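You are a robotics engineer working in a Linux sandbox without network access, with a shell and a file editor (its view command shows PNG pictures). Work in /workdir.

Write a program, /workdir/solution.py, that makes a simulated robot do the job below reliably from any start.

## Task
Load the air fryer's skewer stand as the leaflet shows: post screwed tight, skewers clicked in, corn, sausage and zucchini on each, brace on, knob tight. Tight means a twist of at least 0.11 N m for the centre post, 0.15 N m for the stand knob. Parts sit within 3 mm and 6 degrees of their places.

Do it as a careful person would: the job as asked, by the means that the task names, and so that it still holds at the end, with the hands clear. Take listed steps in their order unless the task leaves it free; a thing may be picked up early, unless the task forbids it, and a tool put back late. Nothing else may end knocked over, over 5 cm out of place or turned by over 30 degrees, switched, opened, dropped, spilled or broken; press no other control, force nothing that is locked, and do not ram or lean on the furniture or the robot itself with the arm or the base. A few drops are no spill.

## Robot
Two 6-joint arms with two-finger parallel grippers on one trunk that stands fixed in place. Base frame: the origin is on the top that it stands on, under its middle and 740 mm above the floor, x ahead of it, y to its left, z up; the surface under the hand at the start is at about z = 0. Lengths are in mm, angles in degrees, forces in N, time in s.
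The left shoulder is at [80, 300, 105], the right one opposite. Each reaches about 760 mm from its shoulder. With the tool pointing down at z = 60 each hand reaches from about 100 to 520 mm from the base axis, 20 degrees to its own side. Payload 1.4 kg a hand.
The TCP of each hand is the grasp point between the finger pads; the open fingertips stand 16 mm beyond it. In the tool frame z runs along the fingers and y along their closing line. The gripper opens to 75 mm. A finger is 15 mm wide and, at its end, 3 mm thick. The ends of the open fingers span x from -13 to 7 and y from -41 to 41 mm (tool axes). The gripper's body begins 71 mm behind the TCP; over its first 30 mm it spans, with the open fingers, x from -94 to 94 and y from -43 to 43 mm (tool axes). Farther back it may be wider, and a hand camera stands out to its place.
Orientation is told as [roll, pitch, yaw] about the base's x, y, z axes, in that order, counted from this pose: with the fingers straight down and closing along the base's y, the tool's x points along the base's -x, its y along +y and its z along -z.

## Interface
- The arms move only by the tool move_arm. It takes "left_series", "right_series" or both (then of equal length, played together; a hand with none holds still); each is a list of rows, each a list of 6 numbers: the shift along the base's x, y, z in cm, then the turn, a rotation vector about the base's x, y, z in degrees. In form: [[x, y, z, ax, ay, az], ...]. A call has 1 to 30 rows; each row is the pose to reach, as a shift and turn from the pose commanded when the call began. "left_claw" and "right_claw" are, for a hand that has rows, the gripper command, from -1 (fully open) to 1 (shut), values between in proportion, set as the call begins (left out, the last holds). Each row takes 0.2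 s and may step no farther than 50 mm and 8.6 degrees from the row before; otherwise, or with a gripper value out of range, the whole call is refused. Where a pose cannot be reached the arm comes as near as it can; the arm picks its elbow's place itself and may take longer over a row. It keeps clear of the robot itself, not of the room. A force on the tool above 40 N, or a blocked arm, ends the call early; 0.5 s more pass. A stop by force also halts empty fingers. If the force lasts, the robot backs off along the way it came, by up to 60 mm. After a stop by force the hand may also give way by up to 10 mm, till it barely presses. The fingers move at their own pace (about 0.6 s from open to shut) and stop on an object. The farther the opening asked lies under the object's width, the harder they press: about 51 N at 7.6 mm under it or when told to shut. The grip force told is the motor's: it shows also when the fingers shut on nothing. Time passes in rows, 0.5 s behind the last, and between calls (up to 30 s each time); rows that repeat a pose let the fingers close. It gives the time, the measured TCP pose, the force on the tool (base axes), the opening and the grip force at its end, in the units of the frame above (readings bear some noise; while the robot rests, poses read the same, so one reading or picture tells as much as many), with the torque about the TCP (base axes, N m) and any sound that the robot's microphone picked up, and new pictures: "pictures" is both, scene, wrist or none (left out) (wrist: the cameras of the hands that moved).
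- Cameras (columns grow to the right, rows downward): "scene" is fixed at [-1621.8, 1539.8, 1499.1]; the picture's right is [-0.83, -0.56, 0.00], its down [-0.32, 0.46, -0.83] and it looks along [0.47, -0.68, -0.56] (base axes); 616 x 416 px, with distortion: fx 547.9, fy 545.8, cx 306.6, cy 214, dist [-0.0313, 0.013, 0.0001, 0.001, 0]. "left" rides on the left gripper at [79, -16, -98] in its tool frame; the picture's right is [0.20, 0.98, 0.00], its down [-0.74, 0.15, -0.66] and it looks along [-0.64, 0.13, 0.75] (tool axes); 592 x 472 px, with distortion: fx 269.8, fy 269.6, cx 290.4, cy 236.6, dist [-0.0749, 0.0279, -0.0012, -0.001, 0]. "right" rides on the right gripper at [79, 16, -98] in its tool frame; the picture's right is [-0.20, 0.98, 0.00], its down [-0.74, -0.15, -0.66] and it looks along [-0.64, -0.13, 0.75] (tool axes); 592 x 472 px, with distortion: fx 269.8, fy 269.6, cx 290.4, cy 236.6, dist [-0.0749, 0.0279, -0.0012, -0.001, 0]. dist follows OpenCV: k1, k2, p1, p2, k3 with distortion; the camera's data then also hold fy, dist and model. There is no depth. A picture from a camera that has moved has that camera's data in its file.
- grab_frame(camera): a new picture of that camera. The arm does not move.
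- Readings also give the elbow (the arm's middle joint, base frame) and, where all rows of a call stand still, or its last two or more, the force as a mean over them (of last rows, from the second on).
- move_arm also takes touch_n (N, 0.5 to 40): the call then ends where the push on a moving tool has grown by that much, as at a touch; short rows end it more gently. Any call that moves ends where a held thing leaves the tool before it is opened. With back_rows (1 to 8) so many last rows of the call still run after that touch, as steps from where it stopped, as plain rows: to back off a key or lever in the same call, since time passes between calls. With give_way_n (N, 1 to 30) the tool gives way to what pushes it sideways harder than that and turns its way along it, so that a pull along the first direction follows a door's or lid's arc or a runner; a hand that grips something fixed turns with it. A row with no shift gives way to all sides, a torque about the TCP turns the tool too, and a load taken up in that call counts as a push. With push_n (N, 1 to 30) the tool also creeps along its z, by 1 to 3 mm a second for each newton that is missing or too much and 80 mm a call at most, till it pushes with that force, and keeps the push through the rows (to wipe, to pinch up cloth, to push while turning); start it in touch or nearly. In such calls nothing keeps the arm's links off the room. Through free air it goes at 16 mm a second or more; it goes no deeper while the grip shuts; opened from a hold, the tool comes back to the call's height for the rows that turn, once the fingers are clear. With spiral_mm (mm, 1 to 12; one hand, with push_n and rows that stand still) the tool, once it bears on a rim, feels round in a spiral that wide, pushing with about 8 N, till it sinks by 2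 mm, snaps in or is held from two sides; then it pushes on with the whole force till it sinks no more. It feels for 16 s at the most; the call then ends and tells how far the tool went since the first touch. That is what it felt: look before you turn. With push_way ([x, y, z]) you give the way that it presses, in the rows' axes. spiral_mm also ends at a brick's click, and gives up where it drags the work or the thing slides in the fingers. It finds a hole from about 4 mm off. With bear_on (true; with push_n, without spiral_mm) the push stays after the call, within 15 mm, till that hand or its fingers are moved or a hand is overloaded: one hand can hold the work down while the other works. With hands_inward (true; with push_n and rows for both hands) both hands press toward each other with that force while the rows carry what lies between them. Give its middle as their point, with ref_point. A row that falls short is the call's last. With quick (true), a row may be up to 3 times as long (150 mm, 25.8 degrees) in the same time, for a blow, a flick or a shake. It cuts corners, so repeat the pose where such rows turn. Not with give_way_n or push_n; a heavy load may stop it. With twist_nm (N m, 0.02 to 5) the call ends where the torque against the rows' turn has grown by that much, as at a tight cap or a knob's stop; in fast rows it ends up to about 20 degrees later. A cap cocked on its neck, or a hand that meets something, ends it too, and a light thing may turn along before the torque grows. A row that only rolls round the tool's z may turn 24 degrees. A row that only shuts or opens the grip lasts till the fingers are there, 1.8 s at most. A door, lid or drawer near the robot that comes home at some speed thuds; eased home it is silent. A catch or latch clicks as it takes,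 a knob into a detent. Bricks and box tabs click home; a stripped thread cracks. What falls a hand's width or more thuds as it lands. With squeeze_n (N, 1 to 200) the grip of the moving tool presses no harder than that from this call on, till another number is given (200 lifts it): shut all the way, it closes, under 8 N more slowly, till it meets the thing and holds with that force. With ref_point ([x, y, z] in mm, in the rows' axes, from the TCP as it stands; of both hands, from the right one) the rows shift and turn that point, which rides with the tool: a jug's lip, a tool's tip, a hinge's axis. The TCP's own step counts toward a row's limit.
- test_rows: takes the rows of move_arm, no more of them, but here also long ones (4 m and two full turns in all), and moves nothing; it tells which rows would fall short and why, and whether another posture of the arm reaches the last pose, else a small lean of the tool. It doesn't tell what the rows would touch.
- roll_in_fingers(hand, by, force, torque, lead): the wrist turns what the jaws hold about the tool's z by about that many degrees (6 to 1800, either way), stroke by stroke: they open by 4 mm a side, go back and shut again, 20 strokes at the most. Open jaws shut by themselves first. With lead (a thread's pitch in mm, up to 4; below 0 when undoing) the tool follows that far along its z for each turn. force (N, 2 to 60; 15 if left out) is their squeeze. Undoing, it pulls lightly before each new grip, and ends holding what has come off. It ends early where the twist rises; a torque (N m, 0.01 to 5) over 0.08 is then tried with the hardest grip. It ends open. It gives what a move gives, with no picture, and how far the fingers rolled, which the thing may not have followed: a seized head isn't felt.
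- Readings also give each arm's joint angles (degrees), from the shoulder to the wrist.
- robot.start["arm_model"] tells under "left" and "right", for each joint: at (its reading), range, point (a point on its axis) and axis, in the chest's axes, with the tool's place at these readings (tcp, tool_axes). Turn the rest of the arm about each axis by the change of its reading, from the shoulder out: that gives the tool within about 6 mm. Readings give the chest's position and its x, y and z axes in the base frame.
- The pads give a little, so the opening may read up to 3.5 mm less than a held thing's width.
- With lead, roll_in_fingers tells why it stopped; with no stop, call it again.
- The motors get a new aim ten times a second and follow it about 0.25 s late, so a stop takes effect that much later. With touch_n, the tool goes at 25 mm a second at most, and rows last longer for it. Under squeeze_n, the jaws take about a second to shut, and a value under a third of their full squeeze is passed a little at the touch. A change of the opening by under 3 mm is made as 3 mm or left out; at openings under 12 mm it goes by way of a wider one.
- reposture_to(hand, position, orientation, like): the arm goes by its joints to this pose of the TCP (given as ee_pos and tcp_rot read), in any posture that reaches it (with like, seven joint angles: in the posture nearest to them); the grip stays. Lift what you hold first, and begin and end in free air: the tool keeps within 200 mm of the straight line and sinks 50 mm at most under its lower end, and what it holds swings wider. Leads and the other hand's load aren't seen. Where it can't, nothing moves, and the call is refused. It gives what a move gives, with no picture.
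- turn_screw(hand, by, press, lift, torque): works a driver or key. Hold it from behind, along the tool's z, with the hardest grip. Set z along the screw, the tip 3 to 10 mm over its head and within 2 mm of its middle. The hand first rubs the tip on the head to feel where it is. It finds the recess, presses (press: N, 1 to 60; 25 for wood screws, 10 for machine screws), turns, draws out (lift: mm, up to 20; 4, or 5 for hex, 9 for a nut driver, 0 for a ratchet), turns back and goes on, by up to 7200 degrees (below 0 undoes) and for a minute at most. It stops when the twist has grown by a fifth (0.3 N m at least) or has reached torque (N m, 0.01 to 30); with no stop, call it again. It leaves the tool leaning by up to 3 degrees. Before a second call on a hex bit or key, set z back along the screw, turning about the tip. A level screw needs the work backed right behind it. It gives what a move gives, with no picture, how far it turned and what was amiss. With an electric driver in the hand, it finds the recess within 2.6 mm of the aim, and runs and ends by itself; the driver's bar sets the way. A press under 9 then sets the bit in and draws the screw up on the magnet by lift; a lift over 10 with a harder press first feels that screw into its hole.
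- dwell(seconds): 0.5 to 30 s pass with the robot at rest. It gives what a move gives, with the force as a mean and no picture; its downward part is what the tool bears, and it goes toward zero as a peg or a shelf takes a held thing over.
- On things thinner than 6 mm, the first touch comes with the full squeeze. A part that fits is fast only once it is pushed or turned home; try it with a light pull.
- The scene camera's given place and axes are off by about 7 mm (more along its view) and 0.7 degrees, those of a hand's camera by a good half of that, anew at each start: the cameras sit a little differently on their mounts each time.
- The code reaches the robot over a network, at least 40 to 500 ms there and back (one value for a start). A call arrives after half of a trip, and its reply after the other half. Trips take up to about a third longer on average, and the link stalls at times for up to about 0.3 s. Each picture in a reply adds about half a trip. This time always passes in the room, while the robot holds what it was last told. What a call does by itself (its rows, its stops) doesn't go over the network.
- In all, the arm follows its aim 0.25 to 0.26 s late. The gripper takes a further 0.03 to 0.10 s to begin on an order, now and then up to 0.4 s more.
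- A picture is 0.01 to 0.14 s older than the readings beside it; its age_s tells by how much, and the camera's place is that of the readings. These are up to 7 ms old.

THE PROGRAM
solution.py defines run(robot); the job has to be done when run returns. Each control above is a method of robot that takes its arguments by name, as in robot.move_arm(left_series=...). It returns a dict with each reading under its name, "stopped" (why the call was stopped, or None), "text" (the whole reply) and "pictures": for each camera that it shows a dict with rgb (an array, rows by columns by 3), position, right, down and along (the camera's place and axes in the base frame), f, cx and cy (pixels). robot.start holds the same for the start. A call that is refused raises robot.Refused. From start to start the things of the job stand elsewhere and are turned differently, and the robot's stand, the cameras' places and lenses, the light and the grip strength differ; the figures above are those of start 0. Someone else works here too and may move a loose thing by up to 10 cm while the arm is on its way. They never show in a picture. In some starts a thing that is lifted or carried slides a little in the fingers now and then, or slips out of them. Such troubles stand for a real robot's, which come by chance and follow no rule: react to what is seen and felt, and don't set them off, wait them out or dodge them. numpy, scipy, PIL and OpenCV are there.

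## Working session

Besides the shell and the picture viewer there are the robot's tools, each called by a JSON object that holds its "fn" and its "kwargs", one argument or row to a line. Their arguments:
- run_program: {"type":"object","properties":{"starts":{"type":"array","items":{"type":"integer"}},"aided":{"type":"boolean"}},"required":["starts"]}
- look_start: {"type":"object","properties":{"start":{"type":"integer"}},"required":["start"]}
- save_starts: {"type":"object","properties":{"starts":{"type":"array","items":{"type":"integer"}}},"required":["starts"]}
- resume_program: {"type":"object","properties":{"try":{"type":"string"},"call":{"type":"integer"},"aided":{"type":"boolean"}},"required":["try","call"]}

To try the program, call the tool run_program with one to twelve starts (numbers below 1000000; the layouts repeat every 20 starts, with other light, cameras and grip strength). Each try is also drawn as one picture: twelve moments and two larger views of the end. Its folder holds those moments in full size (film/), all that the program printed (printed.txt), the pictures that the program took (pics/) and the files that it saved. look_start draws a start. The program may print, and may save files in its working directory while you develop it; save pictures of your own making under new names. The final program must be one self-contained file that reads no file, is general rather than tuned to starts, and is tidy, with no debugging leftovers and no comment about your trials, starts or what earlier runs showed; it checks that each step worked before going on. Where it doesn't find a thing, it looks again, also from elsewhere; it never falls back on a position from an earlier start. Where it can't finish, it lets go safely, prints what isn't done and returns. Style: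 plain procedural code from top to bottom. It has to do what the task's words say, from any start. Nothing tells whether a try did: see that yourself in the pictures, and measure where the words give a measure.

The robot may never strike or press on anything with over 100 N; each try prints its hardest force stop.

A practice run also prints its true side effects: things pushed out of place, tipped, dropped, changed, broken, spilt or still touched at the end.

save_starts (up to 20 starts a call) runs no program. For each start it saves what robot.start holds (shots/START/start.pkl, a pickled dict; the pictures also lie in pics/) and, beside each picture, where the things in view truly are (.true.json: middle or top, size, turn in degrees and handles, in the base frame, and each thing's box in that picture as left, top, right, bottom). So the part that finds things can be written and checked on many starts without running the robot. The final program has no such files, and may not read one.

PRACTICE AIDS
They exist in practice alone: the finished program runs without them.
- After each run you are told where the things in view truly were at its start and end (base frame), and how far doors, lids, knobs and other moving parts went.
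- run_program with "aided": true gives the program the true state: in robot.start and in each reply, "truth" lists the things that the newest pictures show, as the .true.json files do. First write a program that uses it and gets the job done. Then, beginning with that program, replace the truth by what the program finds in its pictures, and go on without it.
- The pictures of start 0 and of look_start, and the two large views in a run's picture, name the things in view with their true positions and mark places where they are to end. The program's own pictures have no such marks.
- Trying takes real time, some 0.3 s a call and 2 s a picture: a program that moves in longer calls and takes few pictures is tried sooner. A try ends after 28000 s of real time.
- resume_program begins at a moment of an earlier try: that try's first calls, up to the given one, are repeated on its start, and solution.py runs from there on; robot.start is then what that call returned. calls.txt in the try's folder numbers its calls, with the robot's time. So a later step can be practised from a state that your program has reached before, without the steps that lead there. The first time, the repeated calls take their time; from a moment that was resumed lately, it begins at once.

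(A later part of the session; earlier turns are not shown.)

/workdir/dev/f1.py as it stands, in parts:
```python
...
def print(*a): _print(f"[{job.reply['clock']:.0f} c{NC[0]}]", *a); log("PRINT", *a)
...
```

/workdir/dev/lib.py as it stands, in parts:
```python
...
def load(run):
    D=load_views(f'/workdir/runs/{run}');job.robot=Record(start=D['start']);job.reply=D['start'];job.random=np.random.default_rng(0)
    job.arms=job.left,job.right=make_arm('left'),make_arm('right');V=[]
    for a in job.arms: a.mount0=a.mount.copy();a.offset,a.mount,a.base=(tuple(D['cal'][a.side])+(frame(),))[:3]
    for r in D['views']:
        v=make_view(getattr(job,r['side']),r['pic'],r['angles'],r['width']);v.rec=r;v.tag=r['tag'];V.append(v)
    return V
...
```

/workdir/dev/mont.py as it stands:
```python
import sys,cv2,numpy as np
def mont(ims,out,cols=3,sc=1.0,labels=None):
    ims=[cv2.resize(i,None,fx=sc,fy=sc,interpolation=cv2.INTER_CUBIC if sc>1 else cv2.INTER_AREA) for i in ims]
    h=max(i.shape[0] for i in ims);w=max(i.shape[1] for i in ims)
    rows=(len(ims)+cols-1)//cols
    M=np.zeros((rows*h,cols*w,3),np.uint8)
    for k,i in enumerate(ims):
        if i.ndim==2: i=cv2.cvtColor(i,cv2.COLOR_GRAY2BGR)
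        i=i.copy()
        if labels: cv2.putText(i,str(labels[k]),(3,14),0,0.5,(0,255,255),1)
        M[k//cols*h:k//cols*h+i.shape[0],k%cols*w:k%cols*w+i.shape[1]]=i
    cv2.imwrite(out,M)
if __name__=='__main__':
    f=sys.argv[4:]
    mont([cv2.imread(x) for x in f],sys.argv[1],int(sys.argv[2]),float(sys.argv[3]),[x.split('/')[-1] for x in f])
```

{"fn": "run_program", "kwargs": {
  "starts": [138,125,128,129,130,131,132,133],
  "aided": true
}}

```text
start 138: the program ran to its end; ended at 2566 s after 1385 calls; force stops 0; side effects: none; picture: runs/029_start138/film.png
truly, at the start (base frame, mm): drip dish middle [265.0, 69.0, 9.0], turned -90.0 degrees; corn wheel middle [208.0, -139.0, 19.0], turned -84.0 degrees; corn wheel middle [212.0, -378.0, 9.0], turned 88.0 degrees; corn wheel middle [357.0, -335.0, 16.0], turned -79.0 degrees; sausage piece middle [277.0, -138.0, 19.0], turned 53.0 degrees; sausage piece middle [286.0, -321.0, 19.0], turned -148.0 degrees; zucchini round middle [122.0, -84.0, 9.0], turned 177.0 degrees; zucchini round middle [254.0, -230.0, 19.0], turned -82.0 degrees; zucchini round middle [360.0, -88.0, 17.0], turned -167.0 degrees; three-armed brace middle [214.0, 384.0, 15.0], turned 145.0 degrees; centre post middle [329.0, 215.0, 66.0], turned -88.0 degrees; skewer middle [324.0, 347.0, 61.0], turned -88.0 degrees; skewer middle [325.0, 303.0, 61.0], turned -88.0 degrees; skewer middle [327.0, 259.0, 61.0], turned -88.0 degrees; stand knob middle [244.0, 216.0, 19.0], turned 92.0 degrees; skewer board middle [276.0, 279.0, 12.0], turned -88.0 degrees
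truly, at the end (base frame, mm): drip dish middle [266.0, 69.0, 9.0], turned -91.0 degrees; corn wheel middle [241.0, 115.0, 39.0], turned -17.0 degrees; corn wheel middle [319.0, 68.0, 39.0], turned 146.0 degrees; corn wheel middle [241.0, 25.0, 39.0], turned 9.0 degrees; sausage piece middle [241.0, 115.0, 57.0], turned 91.0 degrees; sausage piece middle [319.0, 69.0, 57.0], turned -105.0 degrees; zucchini round middle [122.0, -84.0, 9.0], turned 177.0 degrees; zucchini round middle [255.0, -226.0, 19.0], turned -83.0 degrees; zucchini round middle [363.0, -85.0, 16.0], turned -164.0 degrees; three-armed brace middle [214.0, 384.0, 15.0], turned 145.0 degrees; centre post middle [266.0, 69.0, 61.0], turned -59.0 degrees; skewer middle [318.0, 68.0, 56.0], turned -174.0 degrees; skewer middle [240.0, 24.0, 56.0], turned 139.0 degrees; skewer middle [241.0, 114.0, 56.0], turned 28.0 degrees; stand knob middle [244.0, 216.0, 19.0], turned 92.0 degrees; skewer board middle [276.0, 280.0, 12.0], turned -88.0 degrees
[1275 c559] sausage: no hand can get to the sausage
[1451 c668] sausage: the hand does not get down beside the sausage
[1706 c872] sausage: the hand does not get down beside the sausage
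[1899 c998] sausage: no hand can get to the sausage
[2129 c1135] sausage: the hand does not get down beside the sausage
[2347 c1242] sausage: the hand does not get down beside the sausage
[2564 c1384] sausage: no hand can get to the sausage
[2564 c1384] Stopped: the sausage could not be mounted. Not mounted: sausage, zucchini, zucchini, zucchini, brace, knob.

start 125: the program ran to its end; ended at 2321 s after 945 calls; force stops 0; side effects: none; picture: runs/029_start125/film.png
truly, at the start (base frame, mm): drip dish middle [307.0, 81.0, 9.0], turned -87.0 degrees; corn wheel middle [258.0, -89.0, 19.0], turned -84.0 degrees; corn wheel middle [323.0, -159.0, 19.0], turned -132.0 degrees; corn wheel middle [420.0, -165.0, 19.0], turned 40.0 degrees; sausage piece middle [327.0, -88.0, 19.0], turned 53.0 degrees; sausage piece middle [439.0, -308.0, 9.0], turned -54.0 degrees; zucchini round middle [255.0, -161.0, 19.0], turned -70.0 degrees; zucchini round middle [309.0, -288.0, 15.0], turned 178.0 degrees; zucchini round middle [420.0, -60.0, 19.0], turned -140.0 degrees; three-armed brace middle [250.0, 416.0, 18.0], turned 173.0 degrees; centre post middle [370.0, 259.0, 66.0], turned -90.0 degrees; skewer middle [370.0, 391.0, 61.0], turned -90.0 degrees; skewer middle [370.0, 347.0, 61.0], turned -90.0 degrees; skewer middle [370.0, 303.0, 61.0], turned -90.0 degrees; stand knob middle [377.0, 213.0, 15.0], turned 17.0 degrees; skewer board middle [320.0, 325.0, 12.0], turned -90.0 degrees
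truly, at the end (base frame, mm): drip dish middle [308.0, 81.0, 9.0], turned -87.0 degrees; corn wheel middle [284.0, 36.0, 39.0], turned -59.0 degrees; corn wheel middle [361.0, 84.0, 39.0], turned -129.0 degrees; corn wheel middle [279.0, 126.0, 39.0], turned 43.0 degrees; sausage piece middle [359.0, 85.0, 57.0], turned 25.0 degrees; sausage piece middle [280.0, 126.0, 57.0], turned 58.0 degrees; zucchini round middle [360.0, 85.0, 75.0], turned -67.0 degrees; zucchini round middle [284.0, 36.0, 75.0], turned -44.0 degrees; zucchini round middle [281.0, 125.0, 75.0], turned -57.0 degrees; three-armed brace middle [302.0, 70.0, 96.0], turned 152.0 degrees; centre post middle [308.0, 81.0, 61.0], turned -46.0 degrees; skewer middle [360.0, 84.0, 56.0], turned -177.0 degrees; skewer middle [280.0, 125.0, 56.0], turned -58.0 degrees; skewer middle [284.0, 35.0, 56.0], turned 165.0 degrees; stand knob middle [308.0, 81.0, 111.0], turned 27.0 degrees; skewer board middle [320.0, 325.0, 12.0], turned -90.0 degrees
[1594 c653] zucchini: the right arm cannot reach that far
[1620 c664] zucchini: there is no room to seat the zucchini
[1635 c670] zucchini: there is no room to seat the zucchini
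[2314 c942] The skewer stand is loaded.

start 128: the program ran to its end; ended at 3162 s after 1436 calls; force stops 0; side effects: none; picture: runs/029_start128/film.png
truly, at the start (base frame, mm): drip dish middle [295.0, -15.0, 9.0], turned -79.0 degrees; corn wheel middle [258.0, -189.0, 19.0], turned -84.0 degrees; corn wheel middle [340.0, -410.0, 9.0], turned 11.0 degrees; corn wheel middle [316.0, -260.0, 19.0], turned 83.0 degrees; sausage piece middle [327.0, -188.0, 19.0], turned 53.0 degrees; sausage piece middle [388.0, -248.0, 19.0], turned 10.0 degrees; zucchini round middle [255.0, -261.0, 19.0], turned -70.0 degrees; zucchini round middle [327.0, -331.0, 19.0], turned 113.0 degrees; zucchini round middle [394.0, -189.0, 19.0], turned 172.0 degrees; three-armed brace middle [262.0, 296.0, 16.0], turned -6.0 degrees; centre post middle [370.0, 159.0, 66.0], turned -90.0 degrees; skewer middle [370.0, 291.0, 61.0], turned -90.0 degrees; skewer middle [370.0, 247.0, 61.0], turned -90.0 degrees; skewer middle [370.0, 203.0, 61.0], turned -90.0 degrees; vegetable board middle [325.0, -260.0, 5.0], turned -90.0 degrees; skewer board middle [320.0, 225.0, 12.0], turned -90.0 degrees
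truly, at the end (base frame, mm): drip dish middle [296.0, -15.0, 9.0], turned -80.0 degrees; corn wheel middle [262.0, 25.0, 39.0], turned -25.0 degrees; corn wheel middle [348.0, -5.0, 39.0], turned 131.0 degrees; corn wheel middle [279.0, -63.0, 39.0], turned -59.0 degrees; sausage piece middle [278.0, -64.0, 57.0], turned -73.0 degrees; sausage piece middle [262.0, 25.0, 57.0], turned 50.0 degrees; zucchini round middle [262.0, 24.0, 75.0], turned 28.0 degrees; zucchini round middle [347.0, -5.0, 75.0], turned 151.0 degrees; zucchini round middle [278.0, -63.0, 75.0], turned -160.0 degrees; three-armed brace middle [309.0, -12.0, 96.0], turned -78.0 degrees; centre post middle [296.0, -15.0, 61.0], turned -69.0 degrees; skewer middle [347.0, -6.0, 56.0], turned -158.0 degrees; skewer middle [262.0, 24.0, 56.0], turned -73.0 degrees; skewer middle [278.0, -64.0, 56.0], turned -29.0 degrees; stand knob middle [296.0, -15.0, 111.0], turned 124.0 degrees; vegetable board middle [325.0, -260.0, 5.0], turned -90.0 degrees
[806 c354] corn: it slipped out of the fingers
[1150 c511] corn: the corn is not where it was
[1323 c597] corn: the right arm cannot reach that far
[1490 c677] corn: the corn is not where it was
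[1705 c785] corn: the right arm cannot reach that far
[1925 c897] corn: the corn is not where it was
[3155 c1433] The skewer stand is loaded.

start 129: the program ran to its end; ended at 2302 s after 915 calls; force stops 0; side effects: none; picture: runs/029_start129/film.png
truly, at the start (base frame, mm): drip dish middle [320.0, -10.0, 9.0], turned -90.0 degrees; corn wheel middle [258.0, -189.0, 19.0], turned -84.0 degrees; corn wheel middle [295.0, -421.0, 9.0], turned -97.0 degrees; corn wheel middle [328.0, -265.0, 19.0], turned -89.0 degrees; sausage piece middle [327.0, -188.0, 19.0], turned 53.0 degrees; sausage piece middle [393.0, -261.0, 19.0], turned -93.0 degrees; zucchini round middle [399.0, -201.0, 19.0], turned -47.0 degrees; zucchini round middle [396.0, -134.0, 15.0], turned -174.0 degrees; three-armed brace middle [254.0, 306.0, 16.0], turned 69.0 degrees; centre post middle [370.0, 159.0, 66.0], turned -90.0 degrees; skewer middle [370.0, 291.0, 61.0], turned -90.0 degrees; skewer middle [370.0, 247.0, 61.0], turned -90.0 degrees; skewer middle [370.0, 203.0, 61.0], turned -90.0 degrees; stand knob middle [423.0, 127.0, 15.0], turned 4.0 degrees; vegetable board middle [325.0, -260.0, 5.0], turned -90.0 degrees; skewer board middle [320.0, 225.0, 12.0], turned -90.0 degrees
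truly, at the end (base frame, mm): drip dish middle [279.0, 23.0, 9.0], turned -91.0 degrees; corn wheel middle [253.0, -21.0, 39.0], turned -65.0 degrees; corn wheel middle [331.0, 23.0, 39.0], turned -37.0 degrees; corn wheel middle [254.0, 69.0, 39.0], turned 15.0 degrees; sausage piece middle [252.0, -21.0, 57.0], turned 39.0 degrees; sausage piece middle [331.0, 23.0, 57.0], turned 76.0 degrees; sausage piece middle [254.0, 68.0, 57.0], turned -76.0 degrees; zucchini round middle [252.0, 67.0, 75.0], turned 14.0 degrees; zucchini round middle [331.0, 23.0, 75.0], turned -18.0 degrees; zucchini round middle [253.0, -22.0, 75.0], turned -156.0 degrees; three-armed brace middle [292.0, 23.0, 96.0], turned -90.0 degrees; centre post middle [279.0, 23.0, 61.0], turned -60.0 degrees; skewer middle [331.0, 23.0, 56.0], turned -129.0 degrees; skewer middle [252.0, -22.0, 56.0], turned 159.0 degrees; skewer middle [253.0, 68.0, 56.0], turned 49.0 degrees; stand knob middle [279.0, 23.0, 111.0], turned -41.0 degrees
[213 c94] getting ready: the dish has been moved
[2294 c912] The skewer stand is loaded.

start 130: the program ran to its end; ended at 2299 s after 1051 calls; force stops 0; side effects: none; picture: runs/029_start130/film.png
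truly, at the start (base frame, mm): drip dish middle [262.0, 31.0, 9.0], turned -88.0 degrees; corn wheel middle [208.0, -139.0, 19.0], turned -84.0 degrees; corn wheel middle [320.0, -371.0, 9.0], turned 61.0 degrees; corn wheel middle [376.0, -185.0, 19.0], turned -100.0 degrees; sausage piece middle [277.0, -138.0, 19.0], turned 53.0 degrees; sausage piece middle [305.0, -201.0, 19.0], turned 22.0 degrees; zucchini round middle [349.0, -107.0, 19.0], turned -172.0 degrees; three-armed brace middle [230.0, 327.0, 16.0], turned -156.0 degrees; centre post middle [330.0, 212.0, 66.0], turned -90.0 degrees; skewer middle [329.0, 344.0, 61.0], turned -90.0 degrees; skewer middle [330.0, 300.0, 61.0], turned -90.0 degrees; skewer middle [330.0, 256.0, 61.0], turned -90.0 degrees; skewer board middle [280.0, 278.0, 12.0], turned -90.0 degrees; vegetable board middle [275.0, -210.0, 5.0], turned -90.0 degrees; skewer stand leaflet middle [528.0, 65.0, 133.0], turned -90.0 degrees; basil plant middle [575.0, -561.0, 125.0], turned -90.0 degrees
truly, at the end (base frame, mm): drip dish middle [262.0, 31.0, 9.0], turned -88.0 degrees; corn wheel middle [237.0, -15.0, 39.0], turned -163.0 degrees; corn wheel middle [315.0, 33.0, 39.0], turned 121.0 degrees; corn wheel middle [235.0, 76.0, 39.0], turned -59.0 degrees; sausage piece middle [234.0, 76.0, 57.0], turned 118.0 degrees; sausage piece middle [315.0, 34.0, 57.0], turned 42.0 degrees; zucchini round middle [235.0, 76.0, 75.0], turned -6.0 degrees; zucchini round middle [315.0, 33.0, 75.0], turned 134.0 degrees; zucchini round middle [237.0, -15.0, 75.0], turned -121.0 degrees; three-armed brace middle [255.0, 42.0, 96.0], turned 32.0 degrees; centre post middle [262.0, 31.0, 61.0], turned -58.0 degrees; skewer middle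 [238.0, -15.0, 56.0], turned 133.0 degrees; skewer middle [235.0, 75.0, 56.0], turned 13.0 degrees; stand knob middle [262.0, 31.0, 111.0], turned 117.0 degrees; skewer board middle [279.0, 278.0, 12.0], turned -90.0 degrees; vegetable board middle [275.0, -210.0, 5.0], turned -90.0 degrees
[1355 c655] sausage: the hand bumped beside the sausage
[2292 c1048] The skewer stand is loaded.

start 131: the program ran to its end; ended at 2010 s after 840 calls; force stops 0; side effects: none; picture: runs/029_start131/film.png
truly, at the start (base frame, mm): drip dish middle [258.0, -12.0, 9.0], turned -93.0 degrees; corn wheel middle [321.0, -305.0, 19.0], turned 138.0 degrees; corn wheel middle [398.0, -292.0, 15.0], turned -90.0 degrees; zucchini round middle [338.0, -417.0, 9.0], turned -174.0 degrees; zucchini round middle [344.0, -149.0, 19.0], turned 10.0 degrees; three-armed brace middle [230.0, 266.0, 16.0], turned -173.0 degrees; centre post middle [320.0, 159.0, 66.0], turned -90.0 degrees; skewer middle [320.0, 291.0, 61.0], turned -90.0 degrees; skewer middle [320.0, 247.0, 61.0], turned -90.0 degrees; skewer middle [320.0, 203.0, 61.0], turned -90.0 degrees; vegetable board middle [275.0, -260.0, 5.0], turned -90.0 degrees; skewer board middle [270.0, 225.0, 12.0], turned -90.0 degrees; skewer stand leaflet middle [515.0, -15.0, 133.0], turned -88.0 degrees; toast square middle [303.0, -327.0, -214.0], turned -6.0 degrees; toast board middle [355.0, -275.0, -230.0], turned -90.0 degrees; toast square middle [303.0, -223.0, -214.0], turned -86.0 degrees
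truly, at the end (base frame, mm): drip dish middle [258.0, -12.0, 9.0], turned -94.0 degrees; corn wheel middle [235.0, 35.0, 39.0], turned -136.0 degrees; corn wheel middle [310.0, -14.0, 39.0], turned 173.0 degrees; corn wheel middle [230.0, -55.0, 39.0], turned 29.0 degrees; sausage piece middle [235.0, 36.0, 57.0], turned -40.0 degrees; sausage piece middle [311.0, -15.0, 57.0], turned 53.0 degrees; sausage piece middle [229.0, -55.0, 57.0], turned 20.0 degrees; zucchini round middle [235.0, 36.0, 75.0], turned 9.0 degrees; zucchini round middle [230.0, -55.0, 75.0], turned -59.0 degrees; zucchini round middle [310.0, -14.0, 75.0], turned 25.0 degrees; three-armed brace middle [251.0, -22.0, 96.0], turned 146.0 degrees; centre post middle [258.0, -12.0, 61.0], turned -64.0 degrees; skewer middle [310.0, -15.0, 56.0], turned -172.0 degrees; skewer middle [229.0, -55.0, 56.0], turned 127.0 degrees; skewer middle [235.0, 35.0, 56.0], turned 44.0 degrees; stand knob middle [258.0, -12.0, 111.0], turned 118.0 degrees
[2003 c837] The skewer stand is loaded.

start 132: the program ran to its end; ended at 2214 s after 927 calls; force stops 0; side effects: none; picture: runs/029_start132/film.png
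truly, at the start (base frame, mm): drip dish middle [320.0, 54.0, 9.0], turned -93.0 degrees; corn wheel middle [258.0, -139.0, 19.0], turned -84.0 degrees; corn wheel middle [428.0, -346.0, 14.0], turned 12.0 degrees; corn wheel middle [296.0, -287.0, 19.0], turned -176.0 degrees; sausage piece middle [327.0, -138.0, 19.0], turned 53.0 degrees; sausage piece middle [393.0, -211.0, 19.0], turned -93.0 degrees; zucchini round middle [255.0, -211.0, 19.0], turned -70.0 degrees; zucchini round middle [313.0, -371.0, 9.0], turned 133.0 degrees; zucchini round middle [418.0, -90.0, 17.0], turned -106.0 degrees; three-armed brace middle [274.0, 356.0, 16.0], turned -167.0 degrees; centre post middle [370.0, 209.0, 66.0], turned -90.0 degrees; skewer middle [370.0, 341.0, 61.0], turned -90.0 degrees; skewer middle [370.0, 297.0, 61.0], turned -90.0 degrees; skewer middle [370.0, 253.0, 61.0], turned -90.0 degrees; stand knob middle [285.0, 213.0, 19.0], turned 90.0 degrees; skewer board middle [320.0, 275.0, 12.0], turned -90.0 degrees
truly, at the end (base frame, mm): drip dish middle [320.0, 55.0, 9.0], turned -93.0 degrees; corn wheel middle [293.0, 11.0, 39.0], turned -167.0 degrees; corn wheel middle [373.0, 51.0, 39.0], turned 89.0 degrees; corn wheel middle [298.0, 101.0, 39.0], turned -140.0 degrees; sausage piece middle [292.0, 12.0, 57.0], turned -31.0 degrees; sausage piece middle [296.0, 101.0, 57.0], turned 126.0 degrees; sausage piece middle [373.0, 52.0, 57.0], turned -68.0 degrees; zucchini round middle [298.0, 101.0, 75.0], turned 0.0 degrees; zucchini round middle [373.0, 52.0, 75.0], turned 178.0 degrees; zucchini round middle [293.0, 12.0, 75.0], turned -117.0 degrees; three-armed brace middle [314.0, 44.0, 96.0], turned 148.0 degrees; centre post middle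 [320.0, 55.0, 61.0], turned -52.0 degrees; skewer middle [372.0, 52.0, 56.0], turned -128.0 degrees; skewer middle [292.0, 11.0, 56.0], turned 158.0 degrees; skewer middle [297.0, 101.0, 56.0], turned 18.0 degrees; stand knob middle [320.0, 55.0, 111.0], turned 121.0 degrees
[1268 c524] sausage: the hand bumped beside the sausage
[2206 c924] The skewer stand is loaded.

start 133: the program ran to its end; ended at 2112 s after 851 calls; force stops 0; side effects: none; picture: runs/029_start133/film.png
truly, at the start (base frame, mm): drip dish middle [311.0, 4.0, 9.0], turned -85.0 degrees; corn wheel middle [258.0, -189.0, 19.0], turned -84.0 degrees; corn wheel middle [323.0, -259.0, 19.0], turned -132.0 degrees; corn wheel middle [406.0, -277.0, 19.0], turned 43.0 degrees; sausage piece middle [327.0, -188.0, 19.0], turned 53.0 degrees; sausage piece middle [325.0, -385.0, 15.0], turned 144.0 degrees; zucchini round middle [255.0, -261.0, 19.0], turned -70.0 degrees; zucchini round middle [422.0, -413.0, 9.0], turned 87.0 degrees; zucchini round middle [406.0, -140.0, 17.0], turned 33.0 degrees; three-armed brace middle [279.0, 332.0, 16.0], turned 7.0 degrees; centre post middle [370.0, 159.0, 66.0], turned -90.0 degrees; skewer middle [370.0, 291.0, 61.0], turned -90.0 degrees; skewer middle [370.0, 247.0, 61.0], turned -90.0 degrees; skewer middle [370.0, 203.0, 61.0], turned -90.0 degrees; stand knob middle [285.0, 163.0, 19.0], turned 90.0 degrees; vegetable board middle [325.0, -260.0, 5.0], turned -90.0 degrees
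truly, at the end (base frame, mm): drip dish middle [311.0, 4.0, 9.0], turned -85.0 degrees; corn wheel middle [290.0, -44.0, 39.0], turned -62.0 degrees; corn wheel middle [281.0, 46.0, 39.0], turned -40.0 degrees; corn wheel middle [363.0, 9.0, 39.0], turned 55.0 degrees; sausage piece middle [280.0, 46.0, 57.0], turned -85.0 degrees; sausage piece middle [363.0, 10.0, 57.0], turned 81.0 degrees; sausage piece middle [290.0, -44.0, 57.0], turned -135.0 degrees; zucchini round middle [364.0, 9.0, 75.0], turned -18.0 degrees; zucchini round middle [281.0, 46.0, 75.0], turned 170.0 degrees; zucchini round middle [290.0, -43.0, 75.0], turned 45.0 degrees; three-armed brace middle [324.0, 5.0, 96.0], turned -84.0 degrees; centre post middle [311.0, 4.0, 61.0], turned -57.0 degrees; skewer middle [363.0, 8.0, 56.0], turned -164.0 degrees; skewer middle [281.0, 46.0, 56.0], turned -57.0 degrees; skewer middle [289.0, -43.0, 56.0], turned 143.0 degrees; stand knob middle [311.0, 4.0, 111.0], turned 116.0 degrees
[2104 c848] The skewer stand is loaded.
```

```bash
cd /workdir; dev/L 029_start138 540 1010 230 | head -70; grep -c "not allowed" runs/029_start138/log.txt
```

```text
[1275 c559] PRINT sausage: no hand can get to the sausage
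[1296 c570] inspect sausage 0.32 0.0 -2.74 [237.57 21.42 45.82] lean 0.1 h -2.0 | true [241. 112. 57.] z 48.0 tilt 0 yaw 91.0
[1437 c663] plan right sausage False -2.4 tilt 30 of 39
[1437 c664] seen sausage 0.55 0.49 [ 137.97 -337.8 -0.22] lean 0.1 h 0.0 | true [ 142. -336. 9.] z 0.0 tilt 0 yaw 67.0
[1451 c668] PRINT sausage: the hand does not get down beside the sausage
[1486 c684] inspect sausage 0.42 0.0 -6.29 [242. 21.47 42.69] lean 0.3 h -1.7 | true [318. 64. 57.] z 48.0 tilt 0 yaw -105.0
[1642 c784] plan right sausage False 4.6 tilt 30 of 45
[1642 c785] seen sausage 0.6 0.31 [ 141.99 -334.44 4.67] lean 16.0 h -0.0 | true [ 147. -335. 9.] z 0.0 tilt 0 yaw 67.0
[1670 c825] plan right sausage False 6.4 tilt 40 of 53
[1670 c826] seen sausage 0.62 0.41 [ 138.7 -337.42 -0.04] lean 0.1 h 0.0 | true [ 147. -335. 9.] z 0.0 tilt 0 yaw 67.0
[1698 c867] plan right sausage False 2.2 tilt 40 of 31
[1698 c868] seen sausage 0.57 0.46 [ 138.06 -338.06 0.38] lean 0.0 h -0.0 | true [ 147. -335. 9.] z 0.0 tilt 0 yaw 67.0
[1705 c871] !! move_arm None {'right hand out of reach, approached as far as the arm can': "row 3 (row 3: the arm would meet the robot's body; short by 3.0 mm and 3.0 degrees)"} []
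[1706 c872] !! move_arm None {'right hand out of reach, approached as far as the arm can': "row 1 (row 1: the arm would meet the robot's body; short by 6.0 mm and 1.0 degrees)"} []
[1706 c872] PRINT sausage: the hand does not get down beside the sausage
[1735 c886] inspect sausage 0.33 0.0 -2.75 [238.22 22.55 45.8 ] lean 0.2 h -1.7 | true [244. 113. 57.] z 48.0 tilt 0 yaw 91.0
[1899 c998] PRINT sausage: no hand can get to the sausage
[1921 c1009] inspect sausage 0.37 0.0 -4.21 [238.71 19.72 44.31] lean 0.2 h -2.1 | true [242. 111. 57.] z 48.0 tilt 0 yaw 91.0
284
```

```bash
cd /workdir && dev/L 029_start130 640 660 260; echo; dev/L 029_start132 510 530 260; echo; dev/L 029_start125 625 700 220
```

```text
[1353 c653] plan right sausage True 7.1 tilt 20 of 70
[1353 c654] seen sausage 0.61 0.43 [ 165.43 -334.09 4.46] lean 16.1 h -0.3 | true [ 158. -334. 9.] z 0.0 tilt 0 yaw 120.0
[1355 c655] !! move_arm None {'right hand out of reach, approached as far as the arm can': "row 6 (row 6: the arm would meet the robot's body; short by 9.0 mm and 3.0 degrees)"} []
[1355 c655] PRINT sausage: the hand bumped beside the sausage

[1250 c511] down [ 0.82 0.26 -0.11 -0.01 -0.6 0.3 ] F [0.0, -0.1, 0.3] w 31.0 g 6.7
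[1254 c514] inspect sausage 0.49 0.39 -1.0 [294.74 103.8 48.04] lean 0.5 h -3.1 | true [295. 103. 57.] z 48.0 tilt 0 yaw 126.0
[1265 c522] plan right sausage True 10.6 tilt 10 of 90
[1265 c523] seen sausage 0.59 0.47 [ 175.31 -318.59 -0.18] lean 0.1 h 0.0 | true [ 174. -311. 9.] z 0.0 tilt 0 yaw -13.0
[1268 c524] !! move_arm None {'right hand out of reach, approached as far as the arm can': "row 10 (row 10: the arm would meet the robot's body; short by 5.0 mm and 1.0 degrees)"} []
[1268 c524] PRINT sausage: the hand bumped beside the sausage

[1540 c628] down [-0.12 -0.17 -0.16 -0.08 -0.54 0.42] F [0.6, 1.1, 2.3] w 38.9 g 4.2
[1545 c631] inspect zucchini 0.51 0.48 0.22 [280.44 125.42 66.93] lean 0.3 h 4.1 | true [281. 126. 75.] z 66.0 tilt 0 yaw -57.0
[1554 c634] plan right zucchini True 9.3 tilt 10 of 141
[1554 c635] seen zucchini 0.56 0.63 [ 314.48 -286.44 6.44] lean 19.2 h 0.8 | true [ 313. -287. 15.] z 0.0 tilt 20 yaw 178.0
[1567 c640] gripped F [-1.0, 0.6, 0.0] w 37.4 g 8.6
[1582 c648] hold zucchini 0.47 0.47 [-0. -0. -0. 0. 0. -0.01]
[1582 c648] held zucchini 0.6 0.47 [283.24 32.78 129.82] lean 5.1 h 83.6 | true [284. 32. 138.] z 126.0 tilt 5 yaw -95.0
[1582 c648] slid zucchini [-0.64 0.94 3.55 -2.2 -3.97 -0.06]
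[1582 c648] offset [-4.4 1.52 62.33 -2.34 -5.3 -0.3 ] change [-2.47 0.92 20.12 0.59 5.76 -0.36]
[1594 c653] hold zucchini 0.44 0.44 [-0. 0. 0. 0. 0. 0.]
[1594 c653] held zucchini 0.58 0.44 [284.83 37.26 108.79] lean 0.8 h 83.8 | true [285. 38. 117.] z 107.0 tilt 1 yaw -94.0
[1594 c653] slid zucchini [ 0.22 0.26 0.01 -1.37 -0.66 -0.06]
[1594 c653] offset [ 1.21 1.24 41.84 -1.2 -0.39 0.68] change [ 0.06 -1.94 -1.16 -0.79 0.93 0.75]
[1594 c653] PRINT zucchini: the right arm cannot reach that far
[1620 c664] PRINT zucchini: there is no room to seat the zucchini
[1635 c670] PRINT zucchini: there is no room to seat the zucchini
[1666 c680] set aside zucchini [ 270. -320. 0.]
[1686 c692] inspect zucchini 0.33 0.0 5.67 [283.04 33.44 68.35] lean 1.0 h 3.0 | true [281. 126. 75.] z 66.0 tilt 0 yaw -57.0
```

```bash
cd /workdir && awk '{c=$2; gsub(/[c\]]/,"",c); if (c+0>=515 && c+0<=560) print}' runs/029_start138/log.txt | cut -c1-330 | head -60; ls runs/029_start138 | head -5; ls runs/029_start138 | grep -E "s0(66|78|82|86)"; sed -n 660,672p runs/029_start138/calls.txt | cut -c1-400
```

```text
[1244 c516] inspect sausage 0.6 0.41 2.1 [241.78 111.    50.79] lean 0.2 h -1.8 | true [241. 112.  57.] z 48.0 tilt 0 yaw 91.0
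[1244 c516] CHECKPOINT 0516_mount_sausage call 516
[1244 c516] real 1515 mem 380
[1247 c518]   not allowed 26 [ 64.45  28.37  66.3   63.08  85.63 -13.38] [  6.16 -25.16 150.15  60.78  95.43 -35.54] right hand would fall short: row 23, 24, 25, 26 (row 23: the arm would meet the robot's body; short by 10.0 mm and 1.0 degrees; no clear posture reaches the last pose from here; it does with the tool turned by [1.
[1247 c519]   not allowed 25 [ 65.4   29.18  65.49  63.02  85.67 -13.07] [ 17.66 -15.93 148.88  61.39 100.58 -32.91] right hand would fall short: row 22, 23, 24, 25 (row 22: the arm would meet the robot's body; short by 9.0 mm and 1.0 degrees; no clear posture reaches the last pose from here; it does with the tool turned by [-2.
[1247 c520]   not allowed 46 [ 66.76  32.78  52.88  70.99  85.23 -12.5 ] [-65.08 -15.8  148.99  61.41  79.23  31.26] right hand would fall short: row 20, 21, 22, 23 (row 20: the arm would meet the robot's body; short by 9.0 mm and 2.0 degrees; no clear posture reaches the last pose from here; it does with the tool turned by [2.0
[1247 c521]   not allowed 25 [ 65.3   29.3   65.36  63.    85.62 -12.92] [ 12.   -13.21 147.09  61.25  99.31 -28.69] right hand would fall short: row 25 (row 25: the arm would meet the robot's body; short by 43.0 mm and 0.0 degrees; no clear posture reaches the last pose from here; it does with the tool turned by [0.0, 15.0, -3.
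[1247 c522]   not allowed 27 [ 65.22  29.41  65.25  62.99  85.57 -12.79] [  6.41 -10.92 145.49  61.26  97.97 -24.44] right hand would fall short: row 27 (row 27: the arm would meet the robot's body; short by 38.0 mm and 0.0 degrees; no clear posture reaches the last pose from here; it does with the tool turned by [3.0, 14.0, -3.
[1247 c523]   not allowed 29 [ 66.76  32.78  52.88  70.99  85.23 -12.5 ] [  0.88  -9.03 144.1   61.36  96.57 -20.17] right hand would fall short: row 29 (row 29: the arm would meet the robot's body; short by 44.0 mm and 0.0 degrees; no clear posture reaches the last pose from here; it does with the tool turned by [-11.0, 28.0, 0
[1247 c524]   not allowed 43 [ 66.76  32.78  52.88  70.99  85.23 -12.5 ] [-53.59 -25.08 150.23  60.81  84.34  33.94] right hand would fall short: row 19, 20, 21, 22 (row 19: the arm would meet the robot's body; short by 9.0 mm and 1.0 degrees; no clear posture reaches the last pose from here; it does with the tool turned by [-1.
[1247 c525]   not allowed 31 [ 66.76  32.78  52.88  70.99  85.23 -12.5 ] [-10.09  -6.42 142.07  61.64  93.64 -11.59] right hand would fall short: row 15, 16 (row 15: the arm would meet the robot's body; short by 16.0 mm and 0.0 degrees; no clear posture reaches the last pose from here; it does with the tool turned by [-1.0, 30.0
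[1247 c526]   not allowed 32 [ 66.76  32.78  52.88  70.99  85.23 -12.5 ] [-15.54  -5.67 141.48  61.74  92.14  -7.29] right hand would fall short: row 15, 16 (row 15: the arm would meet the robot's body; short by 26.0 mm and 0.0 degrees; no clear posture reaches the last pose from here; it does with the tool turned by [-17.0, 24.
[1247 c527]   not allowed 43 [ 66.76  32.78  52.88  70.99  85.23 -12.5 ] [-59.42 -13.09 147.2   61.26  80.47  27.04] right hand would fall short: row 20, 21, 22 (row 20: the arm would meet the robot's body; short by 9.0 mm and 0.0 degrees; no clear posture reaches the last pose from here; it does with the tool turned by [-1.0, 1
[1266 c535]   not allowed 19 [-32.37 -25.17  97.98  79.49  90.37  -2.32] [  6.16 -25.16 150.15  60.78  95.43 -35.54] right hand would fall short: row 16, 17, 18, 19 (row 16: the arm would meet the robot's body; short by 9.0 mm and 4.0 degrees; no clear posture reaches the last pose from here; it does with the tool turned by [1.0
[1266 c536]   not allowed 21 [-31.93 -24.72  97.7   79.61  90.66  -1.97] [ 17.66 -15.93 148.88  61.39 100.58 -32.91] right hand would fall short: row 18, 19, 20, 21 (row 18: the arm would meet the robot's body; short by 9.0 mm and 4.0 degrees; no clear posture reaches the last pose from here; it does with the tool turned by [-2.
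[1266 c537]   not allowed 23 [-37.23 -23.8   97.32  79.75  89.07   1.2 ] [-80.03   5.99 145.48  62.55  72.23  22.08] right hand would fall short: row 20, 21, 22, 23 (row 20: the arm would meet the robot's body; short by 12.0 mm and 6.0 degrees; no clear posture reaches the last pose from here; it does with the tool turned by [7.
[1266 c538]   not allowed 20 [-32.53 -23.87  97.24  79.72  90.61  -1.12] [  9.6    0.94 141.69  63.11 100.35 -19.97] right hand would fall short: row 20 (row 20: the arm would meet the robot's body; short by 35.0 mm and 0.0 degrees; no clear posture reaches the last pose from here; it does with the tool turned by [2.0, 14.0, -5.
[1266 c539]   not allowed 19 [-36.85 -24.68  97.97  79.58  89.3    2.1 ] [-65.08 -15.8  148.99  61.41  79.23  31.26] right hand would fall short: row 15, 16, 17, 18, 19 (row 15: the arm would meet the robot's body; short by 6.0 mm and 2.0 degrees; no clear posture reaches the last pose from here; it does with the tool turned by 
[1266 c540]   not allowed 22 [-32.   -24.19  97.33  79.71  90.76  -1.42] [ 22.32  -3.77 145.89  62.1  103.68 -26.59] right hand would fall short: row 22 (row 22: the arm would meet the robot's body; short by 45.0 mm and 1.0 degrees; no clear posture reaches the last pose from here; it does with the tool turned by [-3.0, 14.0, -5
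[1266 c541]   not allowed 22 [-32.26 -24.02  97.28  79.71  90.69  -1.27] [ 15.89  -1.23 143.67  62.57 102.07 -23.33] right hand would fall short: row 22 (row 22: the arm would meet the robot's body; short by 29.0 mm and 0.0 degrees; no clear posture reaches the last pose from here; it does with the tool turned by [0.0, 14.0, -5.
[1266 c542]   not allowed 22 [-37.27 -24.29  97.66  79.68  89.11   1.69] [-76.36  -6.54 148.44  61.78  74.69  28.05] right hand would fall short: row 17, 18, 19, 20, 21, 22 (row 17: the arm would meet the robot's body; short by 4.0 mm and 2.0 degrees; no clear posture reaches the last pose from here; it does with the tool turned
[1266 c543]   not allowed 20 [-32.25 -24.56  97.6   79.6   90.58  -1.71] [ 12.   -13.21 147.09  61.25  99.31 -28.69] right hand would fall short: row 20 (row 20: the arm would meet the robot's body; short by 46.0 mm and 1.0 degrees; no clear posture reaches the last pose from here; it does with the tool turned by [0.0, 15.0, -3.
[1266 c544]   not allowed 22 [-36.92 -23.62  97.24  79.77  89.14   1.1 ] [-72.84   8.52 142.69  63.53  73.87  19.69] right hand would fall short: row 22 (row 22: the arm would meet the robot's body; short by 45.0 mm and 1.0 degrees; no clear posture reaches the last pose from here; it does with the tool turned by [3.0, 24.0, 18.
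[1266 c545]   not allowed 19 [-32.5  -24.4   97.59  79.58  90.51  -1.5 ] [  6.41 -10.92 145.49  61.26  97.97 -24.44] right hand would fall short: row 19 (row 19: the arm would meet the robot's body; short by 39.0 mm and 0.0 degrees; no clear posture reaches the last pose from here; it does with the tool turned by [3.0, 14.0, -3.
[1266 c546]   not allowed 19 [-33.09 -23.6   97.19  79.75  90.42  -0.77] [ -2.68   4.16 138.57  64.14  96.68 -13.1 ] right hand would fall short: row 19 (row 19: the arm would meet the robot's body; short by 43.0 mm and 0.0 degrees; no clear posture reaches the last pose from here; it does with the tool turned by [-3.0, 15.0, 0.
[1266 c547]   not allowed 20 [-36.9  -24.11  97.54  79.68  89.2    1.5 ] [-69.73  -3.6  146.03  62.09  76.14  24.91] right hand would fall short: row 18, 19, 20 (row 18: the arm would meet the robot's body; short by 7.0 mm and 3.0 degrees; no clear posture reaches the last pose from here; it does with the tool turned by [3.0, 26
[1266 c548]   not allowed 19 [-32.76 -24.27  97.59  79.57  90.44  -1.27] [  0.88  -9.03 144.1   61.36  96.57 -20.17] right hand would fall short: row 19 (row 19: the arm would meet the robot's body; short by 45.0 mm and 0.0 degrees; no clear posture reaches the last pose from here; it does with the tool turned by [-11.0, 28.0, 0
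[1266 c549]   not allowed 17 [-36.24 -25.18  98.31  79.44  89.6    2.5 ] [-53.59 -25.08 150.23  60.81  84.34  33.94] right hand would fall short: row 13, 14, 15, 16, 17 (row 13: the arm would meet the robot's body; short by 4.0 mm and 1.0 degrees; no clear posture reaches the last pose from here; it does with the tool turned by 
[1266 c550]   not allowed 20 [-32.8  -23.73  97.21  79.73  90.52  -0.95] [  3.42   2.73 139.98  63.65  98.55 -16.56] right hand would fall short: row 20 (row 20: the arm would meet the robot's body; short by 40.0 mm and 0.0 degrees; no clear posture reaches the last pose from here; it does with the tool turned by [-6.0, 14.0, 0.
[1266 c551]   not allowed 17 [-33.38 -24.07  97.55  79.57  90.26  -0.74] [-10.09  -6.42 142.07  61.64  93.64 -11.59] right hand would fall short: row 15, 16, 17 (row 15: the arm would meet the robot's body; short by 11.0 mm and 3.0 degrees; no clear posture reaches the last pose from here; it does with the tool turned by [-1.0, 
[1266 c552]   not allowed 19 [-33.44 -23.53  97.13  79.76  90.31  -0.56] [ -8.72   5.24 137.49  64.54  94.77  -9.62] right hand would fall short: row 19 (row 19: the arm would meet the robot's body; short by 42.0 mm and 0.0 degrees; no clear posture reaches the last pose from here; it does with the tool turned by [-1.0, 15.0, 0.
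[1266 c553]   not allowed 21 [-36.6  -23.44  97.17  79.8   89.22   0.98] [-65.9   10.74 140.13  64.58  75.68  17.14] right hand would fall short: row 21 (row 21: the arm would meet the robot's body; short by 26.0 mm and 0.0 degrees; no clear posture reaches the last pose from here; it does with the tool turned by [-1.0, 12.0, 9.
[1266 c554]   not allowed 10 [-32.49 -23.04 100.03  79.14  90.3   -0.94] [-15.54  -5.67 141.48  61.74  92.14  -7.29] right hand would fall short: row 8, 9, 10 (row 8: the arm would meet the robot's body; short by 15.0 mm and 4.0 degrees; no clear posture reaches the last pose from here; it does with the tool turned by [-17.0, 24
[1266 c555]   not allowed 18 [-36.5  -24.5   97.86  79.56  89.39   1.82] [-59.42 -13.09 147.2   61.26  80.47  27.04] right hand would fall short: row 15, 16, 17, 18 (row 15: the arm would meet the robot's body; short by 5.0 mm and 2.0 degrees; no clear posture reaches the last pose from here; it does with the tool turned by [-1.
[1266 c556]   not allowed 20 [-36.59 -23.93  97.49  79.69  89.27   1.34] [-63.29  -1.07 143.8   62.55  77.73  21.63] right hand would fall short: row 20 (row 20: the arm would meet the robot's body; short by 22.0 mm and 0.0 degrees; no clear posture reaches the last pose from here; it does with the tool turned by [-1.0, 13.0, 7.
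[1266 c557]   not allowed 21 [-36.24 -23.32  97.05  79.84  89.33   0.83] [-59.14  12.64 137.84  65.6   77.64  14.48] right hand would fall short: row 21 (row 21: the arm would meet the robot's body; short by 8.0 mm and 0.0 degrees; no clear posture reaches the last pose from here; it does with the tool turned by [-3.0, 12.0, 9.0
[1275 c559] PRINT sausage: no hand can get to the sausage
[1275 c559] CHECKPOINT 0559_recover_sausage call 559
calls.txt
ck_0121_mount_post.pkl
ck_0225_mount_skewer.pkl
ck_0265_mount_skewer.pkl
ck_0302_mount_skewer.pkl
s0664_seen.jpg
s0785_seen.jpg
s0826_seen.jpg
s0868_seen.jpg
660 1432.3 s test_rows
661 1432.5 s test_rows
662 1432.8 s test_rows
663 1437.1 s move_arm
664 1437.3 s grab_frame
665 1440.2 s move_arm
666 1443.7 s move_arm
667 1447.2 s move_arm
668 1450.6 s move_arm
669 1453.3 s dwell
670 1457.4 s move_arm
671 1457.7 s test_rows
672 1461.3 s move_arm
```

```bash
cd /workdir && python3 dev/mont.py /tmp/m.png 4 0.6 runs/029_start138/s0664_seen.jpg runs/029_start138/s0785_seen.jpg runs/029_start138/s0826_seen.jpg runs/029_start138/s0868_seen.jpg; awk '{c=$2; gsub(/[c\]]/,"",c); if (c+0>=1010) print}' runs/029_start138/log.txt | grep -v -E "found|not allowed|CHECK|stand dish|SURVEY|real " | cut -c1-220; grep -E "SURVEY sausage" runs/029_start138/log.txt | cut -c1-150; ls runs/029_start138/pics | head -3; python3 - <<'EOF'
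import pickle
s=pickle.load(open('/workdir/runs/029_start138/views.pkl','rb'))
print(s['start']['arm_model']['right']); print(s['cal']['right'])
EOF
```

```text
[2115 c1130] plan right sausage False -2.2 tilt 40 of 43
[2115 c1131] seen sausage 0.56 0.43 [ 137.58 -337.57    0.07] lean 0.1 h -0.0 | true [ 142. -337.    9.] z 0.0 tilt 0 yaw 67.0
[2129 c1135] PRINT sausage: the hand does not get down beside the sausage
[2156 c1149] inspect sausage 0.38 0.0 -2.32 [236.8   21.87  46.42] lean 0.2 h -2.1 | true [241. 111.  57.] z 48.0 tilt 0 yaw 91.0
[2339 c1237] plan right sausage True 0.1 tilt 20 of 26
[2339 c1238] seen sausage 0.56 0.44 [ 138.39 -337.43    0.63] lean 0.1 h -0.0 | true [ 142. -336.    9.] z 0.0 tilt 0 yaw 67.0
[2346 c1241]   !! move_arm None {'right hand out of reach, approached as far as the arm can': "row 1 (row 1: the arm would meet the robot's body; short by 3.0 mm and 1.0 degrees)"} []
[2347 c1242]   !! move_arm None {'right hand out of reach, approached as far as the arm can': "row 1 (row 1: the arm would meet the robot's body; short by 9.0 mm and 2.0 degrees)"} []
[2347 c1242] PRINT sausage: the hand does not get down beside the sausage
[2350 c1244]   !! move_arm None {'right hand out of reach, approached as far as the arm can': "row 1 (row 1: the arm would meet the robot's body; short by 3.0 mm and 0.0 degrees)"} []
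[2378 c1258] inspect sausage 0.43 0.0 3.79 [239.31  21.    51.97] lean 0.3 h -1.7 | true [318.  63.  57.] z 48.0 tilt 0 yaw -105.0
[2564 c1384] PRINT sausage: no hand can get to the sausage
[2564 c1384] PRINT Stopped: the sausage could not be mounted. Not mounted: sausage, zucchini, zucchini, zucchini, brace, knob.
[168 c89]   SURVEY sausage 0.71 [ 271. -142.   10.] lean 0 | true [ 269. -142.   19.] z 10.0 tilt 0 yaw 53.0
[168 c89]   SURVEY sausage 0.59 [ 277. -328.   10.] lean 0 | true [ 273. -325.   19.] z 10.0 tilt 0 yaw -148.0
[168 c89]   SURVEY sausage 0.55 [ 141. -337.    0.] lean 0 | true [ 137. -334.    9.] z 0.0 tilt 0 yaw 67.0
[237 c121]   SURVEY sausage 0.71 [ 271. -142.   10.] lean 0 | true [ 271. -142.   19.] z 10.0 tilt 0 yaw 53.0
[237 c121]   SURVEY sausage 0.59 [ 277. -328.   10.] lean 0 | true [ 275. -325.   19.] z 10.0 tilt 0 yaw -148.0
[237 c121]   SURVEY sausage 0.53 [ 140. -338.    0.] lean 0 | true [ 139. -335.    9.] z 0.0 tilt 0 yaw 67.0
[1401 c621]   SURVEY sausage 0.57 [ 140. -337.    0.] lean 0 | true [ 142. -336.    9.] z 0.0 tilt 0 yaw 67.0
[1602 c745]   SURVEY sausage 0.56 [ 141. -338.    0.] lean 0 | true [ 147. -335.    9.] z 0.0 tilt 0 yaw 67.0
[1862 c951]   SURVEY sausage 0.55 [ 140. -337.    0.] lean 0 | true [ 145. -336.    9.] z 0.0 tilt 0 yaw 67.0
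[2075 c1084]   SURVEY sausage 0.55 [ 140. -338.    0.] lean 0 | true [ 142. -337.    9.] z 0.0 tilt 0 yaw 67.0
[2312 c1225]   SURVEY sausage 0.54 [ 140. -338.    0.] lean 0 | true [ 142. -336.    9.] z 0.0 tilt 0 yaw 67.0
[2525 c1332]   SURVEY sausage 0.52 [ 141. -336.    0.] lean 0 | true [ 145. -336.    9.] z 0.0 tilt 0 yaw 67.0
000_left.json
000_left.png
000_right.json
{'at': [0.5, 26.24, 0.0, 73.85, 81.44, 89.42, 0.53], 'range': [[-148.0, 173.0], [-88.0, 118.0], [0.0, 0.0], [2.0, 175.0], [-88.0, 88.0], [2.0, 178.0], [-118.0, 118.0]], 'point': [[60.0, -300.0, -40.9], [80.0, -299.8, 0.0], [80.0, -299.8, 0.0], [196.7, -298.8, 236.8], [448.4, -296.6, 253.0], [485.9, -296.2, 178.0], [445.5, -296.2, 143.8]], 'axis': [[0.0, 0.0, 1.0], [-0.0088, 1.0, 0.0], [0.0, 0.0, 0.0], [-0.0088, 1.0, 0.0], [-0.0088, 1.0, 0.0], [-0.9996, -0.0088, 0.0267], [-0.0268, 0.0099, -0.9996]], 'slides': [False, False, False, False, False, False, False], 'tcp': [398.0, -294.9, 14.0], 'tool_axes': [[-0.9996, 0.0004, 0.0268], [0.0006, 1.0, 0.0099], [-0.0268, 0.0099, -0.9996]]}
(array([ 0.        ,  0.10149339,  0.07080085,  2.49572114, -0.06416974,
        0.84202771]), array([[-2.02125343e-01, -7.40186157e-01, -6.41303204e-01,
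         7.63271539e+01],
       [ 9.79358761e-01, -1.53651344e-01, -1.31330433e-01,
         1.87100284e+01],
       [-1.32813113e-03, -6.54611120e-01,  7.55964628e-01,
        -9.72390351e+01],
       [ 0.00000000e+00,  0.00000000e+00,  0.00000000e+00,
         1.00000000e+00]]), array([[ 9.99757290e-01,  2.15352464e-02, -4.64704447e-03,
         8.08706684e+00],
       [-2.15070074e-02,  9.99750431e-01,  6.04352264e-03,
        -1.13593639e+00],
       [ 4.77603346e-03, -5.94211179e-03,  9.99970940e-01,
        -2.81542279e+00],
       [ 0.00000000e+00,  0.00000000e+00,  0.00000000e+00,
         1.00000000e+00]]))
```

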